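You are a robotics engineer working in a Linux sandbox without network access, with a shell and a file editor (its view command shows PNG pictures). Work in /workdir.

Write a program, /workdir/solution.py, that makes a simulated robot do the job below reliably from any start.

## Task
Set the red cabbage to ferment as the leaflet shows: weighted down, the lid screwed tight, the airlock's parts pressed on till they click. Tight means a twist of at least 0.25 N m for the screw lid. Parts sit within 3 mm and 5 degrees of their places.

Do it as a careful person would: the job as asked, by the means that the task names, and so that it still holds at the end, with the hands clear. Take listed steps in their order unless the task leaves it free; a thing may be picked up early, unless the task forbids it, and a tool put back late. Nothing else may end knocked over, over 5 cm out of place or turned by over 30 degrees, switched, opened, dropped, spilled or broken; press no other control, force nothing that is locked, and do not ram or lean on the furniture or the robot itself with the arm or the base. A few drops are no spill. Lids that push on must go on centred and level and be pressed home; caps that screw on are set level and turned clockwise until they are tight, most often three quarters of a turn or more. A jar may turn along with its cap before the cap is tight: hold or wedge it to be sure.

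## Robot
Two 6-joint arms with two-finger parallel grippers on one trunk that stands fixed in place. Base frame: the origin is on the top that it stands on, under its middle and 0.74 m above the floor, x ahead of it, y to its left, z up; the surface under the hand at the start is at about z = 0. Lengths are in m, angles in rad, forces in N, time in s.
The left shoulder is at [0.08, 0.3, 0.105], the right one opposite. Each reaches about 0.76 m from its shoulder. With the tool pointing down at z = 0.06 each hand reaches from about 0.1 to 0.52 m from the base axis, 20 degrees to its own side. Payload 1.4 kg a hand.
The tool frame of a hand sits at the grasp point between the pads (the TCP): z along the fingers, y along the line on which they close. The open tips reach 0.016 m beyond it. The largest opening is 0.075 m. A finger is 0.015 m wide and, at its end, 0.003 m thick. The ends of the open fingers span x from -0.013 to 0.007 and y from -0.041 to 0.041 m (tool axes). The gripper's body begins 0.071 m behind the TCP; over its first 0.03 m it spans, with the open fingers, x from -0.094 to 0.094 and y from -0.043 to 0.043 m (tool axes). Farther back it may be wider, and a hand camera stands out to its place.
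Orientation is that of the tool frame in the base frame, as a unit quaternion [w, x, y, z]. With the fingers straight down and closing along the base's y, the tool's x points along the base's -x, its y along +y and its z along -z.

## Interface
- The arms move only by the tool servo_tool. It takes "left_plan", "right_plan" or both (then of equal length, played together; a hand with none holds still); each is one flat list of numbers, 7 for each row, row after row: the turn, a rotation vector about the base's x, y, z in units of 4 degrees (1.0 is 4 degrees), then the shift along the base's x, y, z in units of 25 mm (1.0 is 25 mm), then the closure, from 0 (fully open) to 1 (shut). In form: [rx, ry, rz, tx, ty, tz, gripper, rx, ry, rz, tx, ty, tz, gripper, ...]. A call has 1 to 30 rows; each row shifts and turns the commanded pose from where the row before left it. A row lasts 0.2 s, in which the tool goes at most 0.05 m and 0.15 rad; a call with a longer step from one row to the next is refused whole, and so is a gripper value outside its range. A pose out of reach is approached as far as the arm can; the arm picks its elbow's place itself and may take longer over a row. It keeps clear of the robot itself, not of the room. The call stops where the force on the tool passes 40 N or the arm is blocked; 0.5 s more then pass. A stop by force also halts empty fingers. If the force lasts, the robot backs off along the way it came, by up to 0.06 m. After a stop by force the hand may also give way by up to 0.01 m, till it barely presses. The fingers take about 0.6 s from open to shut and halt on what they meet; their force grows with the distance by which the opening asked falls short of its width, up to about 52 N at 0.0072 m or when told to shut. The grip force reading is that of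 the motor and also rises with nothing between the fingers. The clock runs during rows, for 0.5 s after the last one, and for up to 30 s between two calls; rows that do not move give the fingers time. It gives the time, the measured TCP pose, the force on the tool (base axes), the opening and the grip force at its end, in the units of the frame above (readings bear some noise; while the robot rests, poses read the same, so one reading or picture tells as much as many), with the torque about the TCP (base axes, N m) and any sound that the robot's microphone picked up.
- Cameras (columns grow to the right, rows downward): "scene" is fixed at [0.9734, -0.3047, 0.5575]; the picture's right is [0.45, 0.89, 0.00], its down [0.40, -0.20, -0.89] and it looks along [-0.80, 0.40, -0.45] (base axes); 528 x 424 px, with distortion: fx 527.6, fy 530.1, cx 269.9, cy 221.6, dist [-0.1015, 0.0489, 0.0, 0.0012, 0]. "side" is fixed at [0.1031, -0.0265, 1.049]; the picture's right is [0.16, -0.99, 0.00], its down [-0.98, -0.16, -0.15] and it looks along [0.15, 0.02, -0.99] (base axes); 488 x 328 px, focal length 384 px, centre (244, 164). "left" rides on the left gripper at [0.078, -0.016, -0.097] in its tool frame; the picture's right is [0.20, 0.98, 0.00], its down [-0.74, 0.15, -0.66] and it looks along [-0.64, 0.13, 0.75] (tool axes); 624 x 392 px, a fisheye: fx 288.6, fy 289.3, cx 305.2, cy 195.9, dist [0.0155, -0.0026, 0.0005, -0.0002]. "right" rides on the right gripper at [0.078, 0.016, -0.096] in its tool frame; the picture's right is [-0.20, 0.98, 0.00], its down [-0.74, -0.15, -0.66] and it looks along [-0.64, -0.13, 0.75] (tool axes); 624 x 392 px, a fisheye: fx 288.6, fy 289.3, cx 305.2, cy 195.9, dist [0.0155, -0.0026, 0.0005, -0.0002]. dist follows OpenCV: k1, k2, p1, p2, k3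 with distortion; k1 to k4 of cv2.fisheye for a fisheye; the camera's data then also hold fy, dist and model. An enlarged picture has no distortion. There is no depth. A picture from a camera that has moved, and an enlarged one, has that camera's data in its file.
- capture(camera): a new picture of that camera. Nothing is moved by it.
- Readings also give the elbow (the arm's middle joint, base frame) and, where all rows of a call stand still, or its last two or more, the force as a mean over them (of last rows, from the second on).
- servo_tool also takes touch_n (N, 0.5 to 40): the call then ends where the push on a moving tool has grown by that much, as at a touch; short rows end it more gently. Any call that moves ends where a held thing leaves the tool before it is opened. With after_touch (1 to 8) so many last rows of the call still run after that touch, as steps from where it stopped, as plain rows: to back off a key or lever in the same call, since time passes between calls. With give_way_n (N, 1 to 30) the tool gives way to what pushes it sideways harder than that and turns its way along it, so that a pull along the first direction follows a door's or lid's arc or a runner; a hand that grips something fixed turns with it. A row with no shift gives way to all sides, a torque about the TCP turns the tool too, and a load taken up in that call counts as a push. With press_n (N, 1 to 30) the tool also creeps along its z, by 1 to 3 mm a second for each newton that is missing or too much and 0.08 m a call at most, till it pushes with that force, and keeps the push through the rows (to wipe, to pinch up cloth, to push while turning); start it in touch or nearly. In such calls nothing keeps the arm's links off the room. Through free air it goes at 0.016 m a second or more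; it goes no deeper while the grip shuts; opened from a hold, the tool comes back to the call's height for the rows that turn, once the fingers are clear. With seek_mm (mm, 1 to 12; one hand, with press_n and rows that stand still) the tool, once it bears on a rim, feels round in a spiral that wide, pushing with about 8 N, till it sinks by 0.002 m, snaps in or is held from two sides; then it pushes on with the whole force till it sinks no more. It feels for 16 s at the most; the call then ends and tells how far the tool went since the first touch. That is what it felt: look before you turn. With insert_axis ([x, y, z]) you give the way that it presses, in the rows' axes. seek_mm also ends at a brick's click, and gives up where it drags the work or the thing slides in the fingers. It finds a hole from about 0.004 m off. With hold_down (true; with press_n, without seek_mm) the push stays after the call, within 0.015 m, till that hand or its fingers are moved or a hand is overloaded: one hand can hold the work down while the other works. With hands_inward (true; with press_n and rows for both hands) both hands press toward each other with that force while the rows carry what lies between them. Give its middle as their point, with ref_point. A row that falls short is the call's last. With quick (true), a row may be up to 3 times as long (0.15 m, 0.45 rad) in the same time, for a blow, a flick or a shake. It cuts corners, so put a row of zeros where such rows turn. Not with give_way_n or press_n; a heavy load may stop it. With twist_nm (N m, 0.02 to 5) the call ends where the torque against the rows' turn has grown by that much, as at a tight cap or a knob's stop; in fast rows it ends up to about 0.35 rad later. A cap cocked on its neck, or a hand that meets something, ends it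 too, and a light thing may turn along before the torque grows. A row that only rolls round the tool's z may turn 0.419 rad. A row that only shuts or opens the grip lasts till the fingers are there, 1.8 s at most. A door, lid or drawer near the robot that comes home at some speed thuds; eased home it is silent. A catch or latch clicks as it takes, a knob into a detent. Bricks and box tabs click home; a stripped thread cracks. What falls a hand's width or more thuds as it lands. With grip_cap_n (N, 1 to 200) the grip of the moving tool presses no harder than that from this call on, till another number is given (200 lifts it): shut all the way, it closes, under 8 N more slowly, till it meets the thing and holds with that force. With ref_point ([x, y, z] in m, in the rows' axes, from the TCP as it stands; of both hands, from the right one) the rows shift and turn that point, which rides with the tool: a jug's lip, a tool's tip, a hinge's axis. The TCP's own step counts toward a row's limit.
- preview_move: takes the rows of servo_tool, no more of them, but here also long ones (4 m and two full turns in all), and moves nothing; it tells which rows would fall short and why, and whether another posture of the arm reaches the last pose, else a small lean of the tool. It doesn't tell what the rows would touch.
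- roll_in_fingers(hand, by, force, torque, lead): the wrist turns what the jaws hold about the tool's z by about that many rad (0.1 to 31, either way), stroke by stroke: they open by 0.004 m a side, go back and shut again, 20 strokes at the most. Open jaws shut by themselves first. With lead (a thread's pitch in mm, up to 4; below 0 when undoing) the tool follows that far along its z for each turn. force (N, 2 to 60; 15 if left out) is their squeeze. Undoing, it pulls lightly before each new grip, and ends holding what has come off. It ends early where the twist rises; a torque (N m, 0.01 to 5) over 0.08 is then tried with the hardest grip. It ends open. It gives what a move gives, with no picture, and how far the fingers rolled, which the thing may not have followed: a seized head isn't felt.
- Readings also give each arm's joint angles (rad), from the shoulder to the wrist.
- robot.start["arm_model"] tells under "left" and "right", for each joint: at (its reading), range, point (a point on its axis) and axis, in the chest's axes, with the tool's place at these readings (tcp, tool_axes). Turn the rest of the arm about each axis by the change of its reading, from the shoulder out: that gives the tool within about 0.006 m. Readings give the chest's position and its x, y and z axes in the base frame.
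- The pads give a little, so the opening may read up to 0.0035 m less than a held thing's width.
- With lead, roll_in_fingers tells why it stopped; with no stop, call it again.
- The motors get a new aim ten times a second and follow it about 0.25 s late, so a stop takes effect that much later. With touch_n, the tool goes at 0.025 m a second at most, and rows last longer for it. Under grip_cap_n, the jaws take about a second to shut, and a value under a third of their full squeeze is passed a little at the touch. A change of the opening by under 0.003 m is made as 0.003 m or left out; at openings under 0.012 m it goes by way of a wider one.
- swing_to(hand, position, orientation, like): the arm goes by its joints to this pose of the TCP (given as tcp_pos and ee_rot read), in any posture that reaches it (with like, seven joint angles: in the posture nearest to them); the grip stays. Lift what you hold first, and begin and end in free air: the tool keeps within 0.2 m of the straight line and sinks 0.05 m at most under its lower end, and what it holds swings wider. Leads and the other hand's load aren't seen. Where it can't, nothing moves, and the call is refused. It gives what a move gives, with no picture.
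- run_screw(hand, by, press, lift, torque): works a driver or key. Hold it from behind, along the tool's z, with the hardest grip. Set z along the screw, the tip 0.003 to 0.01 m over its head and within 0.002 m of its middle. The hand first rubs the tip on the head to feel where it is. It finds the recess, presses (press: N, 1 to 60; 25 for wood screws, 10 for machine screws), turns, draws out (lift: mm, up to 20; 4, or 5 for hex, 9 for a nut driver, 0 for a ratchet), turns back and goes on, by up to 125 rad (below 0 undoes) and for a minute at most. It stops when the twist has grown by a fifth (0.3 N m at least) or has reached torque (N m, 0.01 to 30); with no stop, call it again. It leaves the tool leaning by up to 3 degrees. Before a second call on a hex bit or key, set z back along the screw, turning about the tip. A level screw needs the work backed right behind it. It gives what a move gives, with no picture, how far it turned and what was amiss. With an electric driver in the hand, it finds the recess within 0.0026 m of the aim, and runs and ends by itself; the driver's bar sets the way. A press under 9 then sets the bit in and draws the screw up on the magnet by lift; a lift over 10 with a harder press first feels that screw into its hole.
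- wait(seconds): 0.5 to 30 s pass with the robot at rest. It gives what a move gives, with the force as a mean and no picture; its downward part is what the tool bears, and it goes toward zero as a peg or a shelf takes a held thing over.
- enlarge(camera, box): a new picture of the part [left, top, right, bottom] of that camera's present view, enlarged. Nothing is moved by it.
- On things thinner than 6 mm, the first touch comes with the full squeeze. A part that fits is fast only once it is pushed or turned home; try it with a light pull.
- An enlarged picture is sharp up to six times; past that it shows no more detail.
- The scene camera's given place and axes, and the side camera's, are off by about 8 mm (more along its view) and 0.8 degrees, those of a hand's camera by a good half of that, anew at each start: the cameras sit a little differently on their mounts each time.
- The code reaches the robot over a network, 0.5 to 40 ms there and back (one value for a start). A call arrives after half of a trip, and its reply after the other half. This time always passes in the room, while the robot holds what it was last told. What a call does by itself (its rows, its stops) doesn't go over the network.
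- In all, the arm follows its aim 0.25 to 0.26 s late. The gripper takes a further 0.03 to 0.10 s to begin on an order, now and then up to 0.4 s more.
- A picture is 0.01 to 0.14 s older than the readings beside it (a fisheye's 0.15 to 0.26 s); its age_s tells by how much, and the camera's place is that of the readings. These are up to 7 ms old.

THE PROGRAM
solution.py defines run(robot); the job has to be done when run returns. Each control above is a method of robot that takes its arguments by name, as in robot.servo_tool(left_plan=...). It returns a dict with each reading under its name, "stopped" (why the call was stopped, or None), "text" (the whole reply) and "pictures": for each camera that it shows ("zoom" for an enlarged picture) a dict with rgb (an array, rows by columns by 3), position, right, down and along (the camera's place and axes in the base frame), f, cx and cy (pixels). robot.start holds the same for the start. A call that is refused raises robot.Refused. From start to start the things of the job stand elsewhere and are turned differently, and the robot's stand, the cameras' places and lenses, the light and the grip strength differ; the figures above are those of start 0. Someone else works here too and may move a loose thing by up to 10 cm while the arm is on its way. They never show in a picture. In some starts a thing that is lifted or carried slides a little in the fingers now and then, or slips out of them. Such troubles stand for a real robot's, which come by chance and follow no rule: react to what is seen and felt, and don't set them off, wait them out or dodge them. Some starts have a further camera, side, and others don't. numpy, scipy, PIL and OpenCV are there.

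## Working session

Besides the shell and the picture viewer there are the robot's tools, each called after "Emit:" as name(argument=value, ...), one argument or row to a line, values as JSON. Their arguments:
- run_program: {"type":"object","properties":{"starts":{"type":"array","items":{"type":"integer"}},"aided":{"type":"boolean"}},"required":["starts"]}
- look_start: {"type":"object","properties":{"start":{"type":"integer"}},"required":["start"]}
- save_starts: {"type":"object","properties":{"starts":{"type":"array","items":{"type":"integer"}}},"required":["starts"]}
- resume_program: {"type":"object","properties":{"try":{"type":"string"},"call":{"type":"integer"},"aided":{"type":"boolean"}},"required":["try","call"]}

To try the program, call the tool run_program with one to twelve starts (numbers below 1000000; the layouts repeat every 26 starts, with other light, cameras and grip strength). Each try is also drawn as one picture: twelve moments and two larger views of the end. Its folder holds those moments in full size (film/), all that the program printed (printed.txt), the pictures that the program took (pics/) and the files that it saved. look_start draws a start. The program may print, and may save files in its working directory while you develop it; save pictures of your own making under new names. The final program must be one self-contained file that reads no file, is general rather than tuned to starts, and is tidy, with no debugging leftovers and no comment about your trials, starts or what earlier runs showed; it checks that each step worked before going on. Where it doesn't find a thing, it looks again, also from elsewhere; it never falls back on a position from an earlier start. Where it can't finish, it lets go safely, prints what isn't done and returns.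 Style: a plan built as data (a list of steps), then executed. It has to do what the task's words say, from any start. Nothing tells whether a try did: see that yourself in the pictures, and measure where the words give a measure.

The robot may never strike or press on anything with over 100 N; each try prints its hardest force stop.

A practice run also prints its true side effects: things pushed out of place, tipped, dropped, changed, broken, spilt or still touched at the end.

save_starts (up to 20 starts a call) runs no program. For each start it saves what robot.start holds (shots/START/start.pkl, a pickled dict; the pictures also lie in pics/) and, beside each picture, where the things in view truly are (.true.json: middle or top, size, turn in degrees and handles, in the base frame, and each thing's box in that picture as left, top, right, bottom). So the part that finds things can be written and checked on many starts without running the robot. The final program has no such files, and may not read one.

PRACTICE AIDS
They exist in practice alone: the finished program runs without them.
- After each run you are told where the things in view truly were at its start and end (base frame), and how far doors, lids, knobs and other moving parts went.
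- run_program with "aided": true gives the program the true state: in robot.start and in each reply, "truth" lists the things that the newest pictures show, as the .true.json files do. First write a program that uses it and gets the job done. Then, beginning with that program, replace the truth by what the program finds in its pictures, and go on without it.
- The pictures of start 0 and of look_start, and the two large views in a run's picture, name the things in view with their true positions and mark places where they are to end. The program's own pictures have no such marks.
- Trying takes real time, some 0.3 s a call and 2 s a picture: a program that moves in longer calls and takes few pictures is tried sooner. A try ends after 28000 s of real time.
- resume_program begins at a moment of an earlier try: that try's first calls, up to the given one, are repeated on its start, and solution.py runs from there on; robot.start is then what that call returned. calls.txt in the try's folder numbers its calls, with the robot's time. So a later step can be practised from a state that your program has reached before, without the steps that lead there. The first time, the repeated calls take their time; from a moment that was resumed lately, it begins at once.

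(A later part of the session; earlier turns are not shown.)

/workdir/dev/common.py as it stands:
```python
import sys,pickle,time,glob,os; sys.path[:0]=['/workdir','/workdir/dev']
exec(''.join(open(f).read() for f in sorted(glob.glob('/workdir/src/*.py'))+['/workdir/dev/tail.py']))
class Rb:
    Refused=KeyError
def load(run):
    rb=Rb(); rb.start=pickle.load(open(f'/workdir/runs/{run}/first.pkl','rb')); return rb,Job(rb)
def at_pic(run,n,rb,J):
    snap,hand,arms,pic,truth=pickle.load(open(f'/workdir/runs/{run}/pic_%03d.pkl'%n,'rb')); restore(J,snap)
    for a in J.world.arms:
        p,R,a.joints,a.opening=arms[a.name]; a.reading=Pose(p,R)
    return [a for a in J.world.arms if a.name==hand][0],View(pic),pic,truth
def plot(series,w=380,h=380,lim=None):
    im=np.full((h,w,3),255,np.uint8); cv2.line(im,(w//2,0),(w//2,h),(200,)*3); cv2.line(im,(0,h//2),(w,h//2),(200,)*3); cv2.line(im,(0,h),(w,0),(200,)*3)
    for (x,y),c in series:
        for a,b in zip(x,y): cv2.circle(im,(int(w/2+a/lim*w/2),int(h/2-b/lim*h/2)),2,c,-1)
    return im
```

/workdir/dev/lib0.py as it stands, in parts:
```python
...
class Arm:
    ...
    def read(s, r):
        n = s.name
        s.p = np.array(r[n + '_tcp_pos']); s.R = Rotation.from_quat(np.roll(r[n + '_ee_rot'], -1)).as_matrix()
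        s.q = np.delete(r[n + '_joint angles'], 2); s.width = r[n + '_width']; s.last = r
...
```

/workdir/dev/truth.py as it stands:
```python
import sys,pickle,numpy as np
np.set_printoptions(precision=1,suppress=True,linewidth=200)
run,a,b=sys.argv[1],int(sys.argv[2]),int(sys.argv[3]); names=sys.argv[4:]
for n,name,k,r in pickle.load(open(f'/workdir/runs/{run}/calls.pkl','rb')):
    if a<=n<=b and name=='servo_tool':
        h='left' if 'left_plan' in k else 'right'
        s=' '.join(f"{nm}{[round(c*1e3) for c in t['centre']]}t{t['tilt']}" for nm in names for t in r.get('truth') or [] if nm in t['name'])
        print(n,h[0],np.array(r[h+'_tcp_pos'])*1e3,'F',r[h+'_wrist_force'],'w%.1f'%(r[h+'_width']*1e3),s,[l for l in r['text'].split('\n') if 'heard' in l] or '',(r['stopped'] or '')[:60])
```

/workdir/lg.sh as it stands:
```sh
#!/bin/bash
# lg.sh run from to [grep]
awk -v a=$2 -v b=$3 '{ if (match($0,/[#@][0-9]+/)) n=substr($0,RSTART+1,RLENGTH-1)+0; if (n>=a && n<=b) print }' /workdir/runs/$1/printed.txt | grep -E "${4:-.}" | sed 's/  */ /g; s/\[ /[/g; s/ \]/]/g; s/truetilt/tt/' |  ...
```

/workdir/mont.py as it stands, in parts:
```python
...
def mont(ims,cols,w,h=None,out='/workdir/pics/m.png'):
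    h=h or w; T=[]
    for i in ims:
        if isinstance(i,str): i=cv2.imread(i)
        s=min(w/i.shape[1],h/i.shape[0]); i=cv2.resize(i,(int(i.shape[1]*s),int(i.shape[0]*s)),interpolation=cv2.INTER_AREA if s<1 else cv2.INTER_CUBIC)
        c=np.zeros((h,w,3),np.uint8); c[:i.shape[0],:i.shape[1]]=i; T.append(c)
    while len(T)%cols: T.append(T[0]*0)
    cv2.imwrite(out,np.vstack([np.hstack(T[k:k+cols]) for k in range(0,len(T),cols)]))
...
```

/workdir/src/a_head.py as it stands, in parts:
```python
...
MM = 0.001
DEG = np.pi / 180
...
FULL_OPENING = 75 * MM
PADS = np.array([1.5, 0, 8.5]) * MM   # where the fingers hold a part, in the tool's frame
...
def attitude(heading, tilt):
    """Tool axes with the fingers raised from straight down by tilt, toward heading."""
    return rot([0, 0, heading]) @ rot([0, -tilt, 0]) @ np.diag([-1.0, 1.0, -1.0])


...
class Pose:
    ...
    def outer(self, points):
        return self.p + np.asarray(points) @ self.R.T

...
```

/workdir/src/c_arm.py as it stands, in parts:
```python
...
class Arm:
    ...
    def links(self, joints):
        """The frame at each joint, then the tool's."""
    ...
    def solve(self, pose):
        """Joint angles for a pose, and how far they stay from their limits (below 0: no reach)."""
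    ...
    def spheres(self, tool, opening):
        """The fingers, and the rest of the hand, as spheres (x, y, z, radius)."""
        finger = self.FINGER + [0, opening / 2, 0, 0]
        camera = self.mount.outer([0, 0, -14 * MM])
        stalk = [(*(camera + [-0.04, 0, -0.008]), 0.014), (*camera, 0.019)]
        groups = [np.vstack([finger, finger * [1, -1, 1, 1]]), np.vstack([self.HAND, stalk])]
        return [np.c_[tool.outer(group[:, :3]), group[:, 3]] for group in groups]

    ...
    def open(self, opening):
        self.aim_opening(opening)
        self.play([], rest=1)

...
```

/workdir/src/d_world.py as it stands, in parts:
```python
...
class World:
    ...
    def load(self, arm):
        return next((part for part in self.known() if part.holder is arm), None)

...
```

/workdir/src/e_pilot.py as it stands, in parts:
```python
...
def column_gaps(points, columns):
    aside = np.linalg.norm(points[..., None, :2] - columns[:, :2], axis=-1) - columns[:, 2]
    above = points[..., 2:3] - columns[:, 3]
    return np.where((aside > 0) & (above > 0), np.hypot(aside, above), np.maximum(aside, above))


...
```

```bash
cd /workdir && head -26 runs/018_start3/printed.txt | cut -c1-120; python3 - <<'E'
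import pickle
o=pickle.load(open('/workdir/runs/018_start3/oracle.pkl','rb'))
for i in (6,19,32,45,58,65,66): print(o[i][:6],o[i][6][:300])
E
```

```text
left 0.02 0 -15 175b 140b 120b 100b 125b 130b 125b  95b  85   95b 120b 130b 145b
left 0.02 0   0 150b 135b 130b 120b 135b 160b 160b 115b  95b 115b 130b 135b 150b
left 0.02 0  10 150b 135b 130b 130b 140b 180b 185b 140b 110b 130b 135b 135b 150b
left 0.02 0  20 220j 135b 130b 135b 145b 200b 200b 150b 120b 135b 135b 130b 220j
left 0.02 0  35 220j 215j 130b 135b 130b 200b 210b 205b 155b 140b 130b 215j 220j
left 0.02 0  45 220j 220j 165j 135b 155b 195b 205b 210b 165b 135b 165j 220j 220j
left 0.02 0.6 -15 175b 140b 120b 100b 125b 130b 125b  95b  85   95b 120b 130b 145b
left 0.02 0.6   0 150b 135b 130b 120b 135b 160b 160b 115b  95b 115b 130b 135b 150b
left 0.02 0.6  10 150b 135b 130b 130b 140b 180b 185b 140b 110b 130b 135b 135b 150b
left 0.02 0.6  20 220j 135b 130b 135b 145b 200b 200b 150b 120b 135b 135b 130b 220j
left 0.02 0.6  35 220j 215j 130b 135b 130b 200b 210b 205b 155b 140b 130b 215j 220j
left 0.02 0.6  45 220j 220j 165j 135b 155b 195b 205b 210b 165b 135b 165j 220j 220j
left 0.064 0.3 -15 150b 125b 115b 105b  90b 100b 100b  85   85  100b 115b 125b 150b
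left 0.064 0.3   0 145b 125b 120b 115b 110b 130b 130b  85   95b 115b 125b 125b 145b
left 0.064 0.3  10 135b 125b 125b 120b 115b 160b 160b  85  100b 120b 125b 125b 135b
left 0.064 0.3  20 220j 120b 130b 130b 110b 180b 185b  90b 110b 130b 130b 120b 220j
left 0.064 0.3  35 220j 215j 130b 140b 130b 215b 220b 160b 125b 135b 130b 215j 220j
left 0.064 0.3  45 220j 220j 165j 145b 140b 220b 220b 175b 140b 140b 165j 220j 220j
right 0.064 0.3 -15 150b 125b 115b 105b  85   85  100b 100b  90b 105b 115b 125b 150b
right 0.064 0.3   0 145b 125b 125b 115b  95b  85  130b 135b 110b 115b 125b 125b 145b
right 0.064 0.3  10 135b 125b 125b 120b 100b  85  160b 160b 115b 125b 125b 125b 135b
right 0.064 0.3  20 220j 120b 130b 130b 110b  95b 185b 180b 115b 130b 130b 120b 220j
right 0.064 0.3  35 220j 215j 130b 135b 125b 165b 215b 215b 130b 140b 130b 215j 220j
right 0.064 0.3  45 220j 220j 165j 140b 140b 175b 220b 220b 140b 145b 160j 220j 220j
------------------------------------------------------------------------------------------------------------------------
('left', 0.02, 0, -15, 0, np.float64(0.12499999999999992)) left hand would fall short: row 22, 23, 24, 25, 26, 27, 28, 29 (row 22: the arm would meet the robot's body; short by 0.007 m and 0.0 rad; no clear posture reaches the last pose from here; it does with the tool turned by [0.175, 0.489, 0.0] rad about the base axes)
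('left', 0.02, 0, 0, 0, np.float64(0.15999999999999995)) left hand would fall short: row 15, 16, 17, 18, 19, 20, 21, 22, 23, 24, 25, 26, 27, 28, 29 (row 15: the arm would meet the robot's body; short by 0.004 m and 0.0 rad; no clear posture reaches the last pose from here; it does with the tool turned by [0.471, 0.227, 0.0] rad about the base axes)
('left', 0.02, 0, 10, 0, np.float64(0.18499999999999997)) left hand would fall short: row 10, 11, 12, 13, 14, 15, 16, 17, 18, 19, 20, 21, 22, 23, 24, 25, 26, 27, 28, 29 (row 10: the arm would meet the robot's body; short by 0.003 m and 0.0 rad; no clear posture reaches the last pose from here)
('left', 0.02, 0, 20, 0, np.float64(0.19999999999999998)) left hand would fall short: row 7, 8, 9, 10, 11, 12, 13, 14, 15, 16, 17, 18, 19, 20, 21, 22, 23, 24, 25, 26, 27, 28, 29 (row 7: the arm would meet the robot's body; short by 0.007 m and 0.0 rad; no clear posture reaches the last pose from here)
('left', 0.02, 0, 35, 0, np.float64(0.21)) left hand would fall short: row 5, 6, 7, 8, 9, 10, 11, 12, 13, 14, 15, 16, 17, 18, 19, 20, 21, 22, 23, 24, 25, 26, 27, 28, 29 (row 5: the arm would meet the robot's body; short by 0.005 m and 0.0 rad; no clear posture reaches the last pose from here)
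('left', 0.02, 0, 45, -120, np.float64(0.22)) left hand would fall short: row 3, 4, 5, 6, 7, 8, 9, 10, 11, 12, 13, 14, 15, 16, 17, 18, 19, 20, 21, 22, 23, 24, 25, 26, 27, 28, 29 (row 3: joint 6 at its end (1 is at the shoulder); short by 0.039 m and 0.454 rad; no clear posture reaches the last pose from here)
('left', 0.02, 0, 45, -100, np.float64(0.22)) left hand would fall short: row 3, 4, 5, 6, 7, 8, 9, 10, 11, 12, 13, 14, 15, 16, 17, 18, 19, 20, 21, 22, 23, 24, 25, 26, 27, 28, 29 (row 3: joint 6 at its end (1 is at the shoulder); short by 0.017 m and 0.192 rad; no clear posture reaches the last pose from here)
```

```bash
cd /workdir && export OMP_NUM_THREADS=1 OPENBLAS_NUM_THREADS=1; cat > dev/s8.py <<'E'
exec(open('/workdir/dev/common.py').read())
rb,J=load('018_start3'); W=J.world; A={a.name:a for a in W.arms}
o=pickle.load(open('/workdir/runs/018_start3/oracle.pkl','rb')); D=[]
for name,z,cl,tilt,turn,r,text in o:
    if 'body' in text and cl!=.6 and r<.218:
        arm=A[name]; h0=-arm.side*20*DEG; R=attitude(h0+turn*DEG,tilt*DEG); r-=.0025
        pose=Pose(arm.foot+[r*np.cos(h0),r*np.sin(h0),z]-R@PADS,R); q=arm.solve(pose)[0]; D.append((arm,pose,arm.links(q),z,tilt,turn,r))
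def seg(p,a,b): t=np.clip((p-a)@(b-a)/((b-a)@(b-a)),0,1); return np.linalg.norm(p-a-np.outer(t,b-a),axis=1)
def terms(x,d):
    arm,pose,L=d[:3]; f,h=arm.spheres(pose,FULL_OPENING); cam=pose.outer(arm.mount.p+x[:3]*[1,arm.side,1]*MM)[None]; col=np.array([[*arm.foot[:2],x[3]*MM,x[4]*MM]]); s=np.vstack([f,h[:-2]])
    return np.array([seg(cam,L[1].p,L[2].p)[0]-x[5]*MM,(column_gaps(f,col)-f[:,3:]).min(),(column_gaps(h[:-2],col)-h[:-2,3:]).min()-x[8]*MM,column_gaps(cam,col).min()-x[6]*MM,(seg(s[:,:3],L[1].p,L[2].p)-s[:,3]).min()-x[7]*MM])*1e3
from scipy.optimize import least_squares
x0=np.array([9,0,-10,62,135,80,30,50,0.])
s=least_squares(lambda x:np.r_[[terms(x,d).min() for d in D],.1*(x-x0)],x0,loss='soft_l1',f_scale=2); print(s.x,np.std(s.fun))
for d in D:
    t=terms(s.x,d)
    if abs(t.min())>4 or (abs(d[5])<=40 and d[0].name=='left'): print(d[0].name,d[3:6],'%.0f'%(d[6]*1e3),t,t.argmin())
E
python3 dev/s8.py
```

```text
[  0.7  -2.  -23.2  57.9 127.5  64.9   2.2  45.6   0. ] 5.539917418950438
left (0.02, -15, -120) 172 [114.5  28.3  41.9 128.3  30.3] 1
left (0.02, -15, -100) 137 [67.6 14.1 28.5 82.3 13.7] 4
left (0.02, -15, -40) 122 [ 1.7 37.7 62.9 40.1 41. ] 0
left (0.02, -15, -20) 127 [-1.  55.2 80.8 41.4 63.3] 0
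left (0.02, -15, 0) 122 [ 0.7 63.9 85.7 41.9 74.6] 0
left (0.02, -15, 20) 92 [-5.1 22.5 47.3 35.6 33.3] 0
left (0.02, -15, 100) 127 [ 91.1   4.2  19.  104.3   4.8] 1
left (0.02, 0, -120) 147 [112.9   6.7  19.8 128.4   4. ] 4
left (0.02, 0, -100) 132 [80.9  9.3 22.8 92.8  5.3] 4
left (0.02, 0, -80) 127 [52.7  8.3 25.1 63.8  4.7] 4
left (0.02, 0, -60) 117 [18.6  9.3 26.  32.1  5.3] 4
left (0.02, 0, -40) 132 [ 0.1 38.9 52.3 22.1 34.2] 0
left (0.02, 0, -20) 157 [ 1.4 79.6 88.3 27.  74.3] 0
left (0.02, 0, 0) 157 [ 4.5 96.5 98.6 29.4 91.3] 0
left (0.02, 0, 20) 112 [-4.2 37.8 44.6 19.3 34.1] 0
left (0.02, 0, 40) 92 [13.9  3.1 14.2 27.   0.8] 4
left (0.02, 0, 80) 127 [84.1  8.3 25.1 96.8  4.7] 4
left (0.02, 0, 100) 132 [107.    9.3  22.8 121.8   5.3] 4
left (0.02, 0, 120) 147 [134.4   6.7  19.8 152.1   4. ] 4
left (0.02, 10, -60) 127 [28.  10.9 25.4 38.5  7.1] 4
left (0.02, 10, -40) 137 [-1.  33.3 43.6 11.  29.1] 0
left (0.02, 10, -20) 177 [ 1.1 87.7 92.9 20.3 82.4] 0
left (0.02, 10, 0) 182 [  6.4 109.8 108.2  25.9 100.9] 0
left (0.02, 10, 20) 137 [ 0.9 49.7 53.6 13.2 45.6] 0
left (0.02, 10, 40) 107 [21.9  5.4 14.3 29.7  3.3] 4
left (0.02, 10, 60) 127 [60.4 10.9 25.4 73.9  7.1] 4
left (0.02, 10, 80) 132 [ 91.1  10.5  25.4 107.5   6.6] 4
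left (0.02, 20, -60) 132 [32.9  9.  21.6 48.6  6.5] 4
left (0.02, 20, -40) 142 [-1.4 28.1 35.3 13.2 25.3] 0
left (0.02, 20, -20) 197 [ 0.6 96.2 97.6 24.  90.3] 0
left (0.02, 20, 0) 197 [ -1.  113.8 101.2  22.4  99. ] 0
left (0.02, 20, 20) 147 [-2.7 48.2 48.2 12.3 41.2] 0
left (0.02, 20, 40) 117 [25.3  4.2 10.6 37.9  3.8] 4
left (0.02, 20, 60) 132 [64.6  9.  21.6 82.7  6.5] 4
left (0.02, 20, 80) 132 [ 95.8   9.2  22.9 116.3   6. ] 4
left (0.02, 35, -40) 127 [ 4.9 -0.1  2.6 14.6 -2.1] 4
left (0.02, 35, -20) 197 [-9.4 81.2 62.3  8.5 60.8] 0
left (0.02, 35, 0) 208 [ -6.  108.9  66.5  12.4  65. ] 0
left (0.02, 35, 20) 202 [24.6 86.  66.4 42.5 65. ] 0
left (0.02, 35, 40) 152 [41.7 24.4 27.6 58.4 21.7] 4
left (0.02, 35, 60) 137 [74.2  6.  16.9 93.8  8.1] 1
left (0.02, 45, -40) 152 [19.9 16.9 17.8 24.4 14.4] 4
left (0.02, 45, -20) 192 [-1.3 67.5 31.7 -1.3 30. ] 0
left (0.02, 45, 0) 202 [-0.6 95.6 32.3 -0.4 30.7] 0
left (0.02, 45, 20) 208 [33.3 82.1 43.7 42.2 42.2] 0
left (0.02, 45, 40) 162 [53.5 26.8 27.7 64.9 23.6] 4
left (0.064, -15, -40) 87 [-11.    4.8  33.   78.4   4.8] 0
left (0.064, -15, -20) 97 [-10.6  27.1  53.7  78.4  27.7] 0
left (0.064, -15, 0) 97 [-5.2 40.4 62.7 78.4 41.8] 0
left (0.064, 0, -80) 117 [59.4 -1.5 22.2 82.7 -4. ] 4
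left (0.064, 0, -40) 107 [-0.5 16.1 33.5 62.6 12.4] 0
left (0.064, 0, -20) 127 [-5.8 51.5 62.3 62.6 46.5] 0
left (0.064, 0, 0) 127 [-2.5 68.1 72.1 62.6 62.3] 0
left (0.064, 0, 40) 92 [26.1  3.1 21.2 65.8 -0.8] 4
left (0.064, 10, -40) 112 [ 2.5  9.9 26.2 47.1  7.5] 0
left (0.064, 10, -20) 157 [ 2.1 68.5 76.3 47.2 63.8] 0
left (0.064, 10, 0) 157 [ 3.1 85.9 86.5 47.2 81.2] 0
left (0.064, 10, 40) 97 [31.3 -3.6 14.8 54.  -4.2] 4
left (0.064, 20, -40) 107 [ 3.9 -5.1 11.2 28.4 -5.4] 4
left (0.064, 20, -20) 177 [ 1.2 76.8 80.6 29.  71.8] 0
left (0.064, 20, 0) 182 [ 3.5 99.4 95.5 29.8 92.6] 0
left (0.064, 20, 20) 87 [-0.8 -5.2  5.5 28.2 -2.5] 1
left (0.064, 20, 40) 107 [35.5 -5.1 11.2 45.3 -5.4] 4
left (0.064, 35, -40) 127 [ 3.3 -0.1  8.2 14.6 -0.1] 4
left (0.064, 35, -20) 212 [ 1.2 95.8 92.4 22.3 89.1] 0
left (0.064, 35, 20) 157 [ 0.3 42.6 38.9 13.2 38.1] 0
left (0.064, 35, 40) 122 [30.9 -4.9  4.3 46.6 -4. ] 1
left (0.064, 45, -40) 137 [ 1.6  2.   4.7 20.5  3.5] 0
left (0.064, 45, 20) 172 [ 0.2 48.1 39.1 19.3 38. ] 0
left (0.064, 45, 40) 137 [32.9  2.   4.7 54.4  3.5] 1
right (0.064, -15, 0) 97 [-4.5 40.4 62.7 78.5 41.7] 0
right (0.064, -15, 20) 97 [-9.8 27.1 53.7 78.5 27.7] 0
right (0.064, -15, 40) 87 [-10.3   4.8  33.   78.5   4.8] 0
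right (0.064, 10, -40) 97 [31.1 -3.6 14.8 54.2 -4.2] 4
right (0.064, 20, -40) 107 [35.2 -5.1 11.2 45.3 -5.4] 4
right (0.064, 20, 0) 182 [ 4.2 99.4 95.5 30.5 92.6] 0
right (0.064, 35, -40) 122 [30.6 -4.9  4.3 46.2 -4. ] 1
```

```bash
cd /workdir && W=200 ./lg.sh 016_start7 104 116 '@|==|!!' | sed 's/ yaw.*//'; python3 dev/truth.py 016_start7 104 133 gasket jar;  W=200 ./lg.sh 016_start6 113 120 '@|==|!!' | sed 's/ yaw.*//'; python3 dev/truth.py 016_start6 110 137 gasket jar
```

```text
 @104 l gasket ok s0.91 x1 tw[0.6 -0. 0.7][0.1 0.2 -0.1] at[311.8 51.1 197.8] lean[0.6 0.4] err[3.9 -0.9 0.6] tt 1
 @104 l jar ok s0.54 x2 tw[-1.6 0.5 0.][0.1 -0.1 -0.2] at[311.7 52.5 12.] lean[0. 0.] err[3.7 -0.5 -0.3] tt 0
 @107 r jar ok s0.64 x0 tw[0.2 -0. 0.6][-0. 0. 0.1] at[311.9 52.7 12.] lean[0. 0.] err[3.9 -0.3 -0.3] tt 0
 @107 r gasket ok s0.80 x0 tw[-0.7 -0.3 -0.5][0. 0.1 0.] at[312. 51.9 179.8] lean[0.3 -0.1] err[4. -1.1 -0.4] tt 0
 @108 l gasket ok s0.91 x0 tw[0.1 -0.1 -0.2][0. -0. 0.1] at[311.8 51.7 180.7] lean[0.1 0.1] err[3.8 -1.2 0.5] tt 0
 @108 l jar ok s0.55 x2 tw[-1.2 0.9 -0.][-0.1 -0.1 -0.2] at[311.6 52.6 12.] lean[0. 0.] err[3.6 -0.4 -0.3] tt 0
== insert after #112 gasket cpu 19
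 @114 r jar ok s0.61 x0 tw[0.1 0.2 0.3][-0.2 0. 0.1] at[311.6 52.5 12.] lean[0. 0.] err[3.6 -0.5 -0.3] tt 0
 @114 r gasket ok s0.77 x0 tw[-0.6 1.3 -0.6][0. 0.1 -0.3] at[310.3 53.2 171.7] lean[-0.1 -0.2] err[4.3 -0.8 -0.5] tt 0
 @115 l gasket ok s0.90 x0 tw[0.2 -0.6 -0.1][0.3 -0. 0.2] at[310.4 52.7 171.7] lean[-0.1 -0.2] err[4.4 -1.3 -0.5] tt 0
 @115 l jar ok s0.63 x0 tw[-0.6 0.4 0.1][-0. -0.1 -0.2] at[311.5 52.4 12.] lean[0. 0.] err[3.5 -0.6 -0.3] tt 0
!! SETBACK in insert the gasket is caught on the jar
!! SETBACK in carry_out the gasket is caught on the jar
== carry_out after #116 gasket cpu 19
== offer after #116 gasket cpu 19
105 l [337.1  89.9 195.3] F [4.4, -2.8, 3.4] w8.3 gasket[307, 53, 183]t1 jar[308, 53, 92]t0  
106 l [338.2  89.4 197.3] F [1.8, -0.5, -1.5] w8.3 gasket[308, 53, 185]t0 jar[308, 53, 92]t0  
109 l [337.9  90.5 195.3] F [0.5, 0.7, 3.0] w8.3 gasket[308, 54, 183]t0 jar[308, 53, 92]t0  
110 l [339.1  89.7 191.2] F [-4.5, 2.7, -2.8] w8.3 gasket[309, 53, 179]t1 jar[308, 53, 92]t0  
111 l [337.7  89.2 190.8] F [5.2, -3.1, 3.1] w8.3 gasket[308, 53, 178]t1 jar[308, 53, 92]t0  
112 l [337.5  90.1 193.3] F [2.7, -1.6, 0.5] w8.3 gasket[308, 53, 180]t1 jar[308, 53, 92]t0  
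113 l [336.   90.7 188.6] F [2.7, -1.0, 9.9] w8.3 gasket[306, 54, 177]t0 jar[308, 53, 92]t0  
116 l [336.1  90.7 188.6] F [2.0, -0.4, 10.3] w8.3 gasket[306, 54, 177]t0 jar[308, 53, 92]t0  
117 l [339.9  88.  208.4] F [-5.1, 2.6, -4.6] w8.3 gasket[310, 50, 196]t1 jar[308, 53, 92]t0  
120 l [336.1  92.3 197.1] F [4.5, -4.4, 2.9] w8.3 gasket[305, 54, 184]t1 jar[308, 53, 92]t0  
121 l [337.8  91.3 198.6] F [-0.9, 0.8, -0.4] w8.3 gasket[307, 54, 186]t1 jar[308, 53, 92]t0  
124 l [339.8  91.6 191.2] F [2.6, -2.9, 2.5] w8.3 gasket[309, 54, 178]t0 jar[308, 53, 92]t0  
125 l [338.9  90.3 191.4] F [4.7, -3.1, 2.6] w8.3 gasket[309, 53, 178]t0 jar[308, 53, 92]t0  
126 l [338.2  90.3 183.2] F [5.2, -3.2, 3.1] w8.3 gasket[309, 54, 171]t0 jar[308, 53, 92]t0  
129 l [338.2  90.3 183.2] F [4.3, -2.6, 3.0] w8.3 gasket[309, 54, 171]t0 jar[308, 53, 92]t0  
130 l [338.5  90.7 182.9] F [-0.1, -0.3, 0.5] w21.1 gasket[309, 54, 170]t0 jar[308, 53, 92]t0  
131 l [340.3  89.  205.2] F [-4.7, 3.6, -4.1] w21.1 gasket[309, 54, 170]t0 jar[308, 53, 92]t0  
== insert after #116 gasket cpu 20
 @118 r jar ok s0.60 x0 tw[0.2 0.6 -0.8][-0. 0. 0.1] at[338.2 79.2 11.7] lean[0. 0.] err[4.2 1.2 -0.6] tt 0
 @118 r gasket ok s0.73 x0 tw[-1.5 0.9 -0.6][0. 0.2 -0.5] at[338.6 78.8 171.6] lean[-0.8 0.6] err[4.6 1.9 -0.6] tt 1
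 @119 l gasket ok s0.75 x0 tw[0.1 -0.6 0.][0.1 0. 0.3] at[339. 78.6 171.6] lean[-0.8 0.4] err[4.9 1.6 -0.6] tt 1
 @119 l jar ok s0.60 x1 tw[-0.5 -0.1 -0.2][0.3 -0. -0.1] at[338.2 79.2 11.7] lean[0. 0.] err[4.2 1.2 -0.6] tt 0
!! SETBACK in insert the gasket is caught on the jar
!! SETBACK in carry_out the gasket is caught on the jar
== carry_out after #120 gasket cpu 21
== offer after #120 gasket cpu 21
110 l [347.5 129.  192.8] F [5.3, -2.2, 2.5] w8.6 gasket[333, 78, 183]t1 jar[334, 78, 92]t0  
113 l [348.3 129.2 190.6] F [-1.6, 0.6, 0.8] w8.6 gasket[333, 78, 181]t1 jar[334, 78, 92]t0  
114 l [349.8 127.4 187. ] F [-3.4, 2.6, -4.2] w8.6 gasket[335, 76, 178]t1 jar[334, 78, 92]t0  
115 l [349.3 127.5 187.3] F [2.2, -1.2, 0.7] w8.6 gasket[335, 76, 178]t0 jar[334, 78, 92]t0  
116 l [349.  128.3 188.2] F [4.5, -2.7, 3.7] w8.6 gasket[334, 77, 179]t0 jar[334, 78, 92]t0  
117 l [348.4 128.7 184.2] F [-0.2, -0.2, 12.2] w8.6 gasket[334, 77, 177]t1 jar[334, 78, 92]t0  
120 l [348.4 128.7 184.2] F [0.4, 0.5, 12.8] w8.6 gasket[334, 77, 177]t1 jar[334, 78, 92]t0  
121 l [351.  126.9 202.5] F [-5.2, 3.1, -5.6] w8.6 gasket[337, 75, 194]t1 jar[334, 78, 92]t0  
124 l [346.9 130.5 194.6] F [5.3, -2.8, 3.9] w8.6 gasket[332, 79, 185]t1 jar[334, 78, 92]t0  
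125 l [347.1 130.1 194.8] F [-3.6, 1.8, -3.6] w8.6 gasket[332, 78, 185]t1 jar[334, 78, 92]t0  
128 l [348.1 130.2 188.4] F [4.0, -3.0, 2.9] w8.6 gasket[334, 78, 179]t1 jar[334, 78, 92]t0  
129 l [348.4 128.9 188.7] F [1.5, -0.7, 0.9] w8.6 gasket[335, 78, 179]t0 jar[334, 78, 92]t0  
130 l [348.2 129.2 182.5] F [2.8, -1.0, 8.6] w8.6 gasket[334, 78, 174]t0 jar[334, 78, 92]t0  
133 l [348.4 129.5 181.3] F [0.7, -0.2, 15.5] w8.6 gasket[334, 78, 174]t1 jar[334, 78, 92]t0  
134 l [349.3 128.6 177.6] F [0.7, -0.8, 2.5] w20.9 gasket[334, 78, 170]t0 jar[334, 78, 92]t0  
135 l [352.  127.5 196.1] F [-4.9, 2.3, -4.1] w20.9 gasket[334, 78, 170]t0 jar[334, 78, 92]t0  
```

```bash
cd /workdir && ls shots/*/pics/*side.png | head -30 | tr '\n' ' '; python3 - <<'E'
import glob; from mont import mont
f=sorted(glob.glob('/workdir/shots/*/pics/*side.png'))[:6]; mont(f,3,488)
E
```

```text
shots/0/pics/000_side.png shots/1/pics/000_side.png shots/10/pics/000_side.png shots/11/pics/000_side.png shots/12/pics/000_side.png shots/13/pics/000_side.png shots/14/pics/000_side.png shots/15/pics/000_side.png shots/16/pics/000_side.png shots/17/pics/000_side.png shots/18/pics/000_side.png shots/19/pics/000_side.png shots/2/pics/000_side.png shots/20/pics/000_side.png shots/21/pics/000_side.png shots/22/pics/000_side.png shots/23/pics/000_side.png shots/24/pics/000_side.png shots/25/pics/000_side.png shots/26/pics/000_side.png shots/27/pics/000_side.png shots/28/pics/000_side.png shots/29/pics/000_side.png shots/3/pics/000_side.png shots/30/pics/000_side.png shots/31/pics/000_side.png shots/32/pics/000_side.png shots/33/pics/000_side.png shots/34/pics/000_side.png shots/35/pics/000_side.png 
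```

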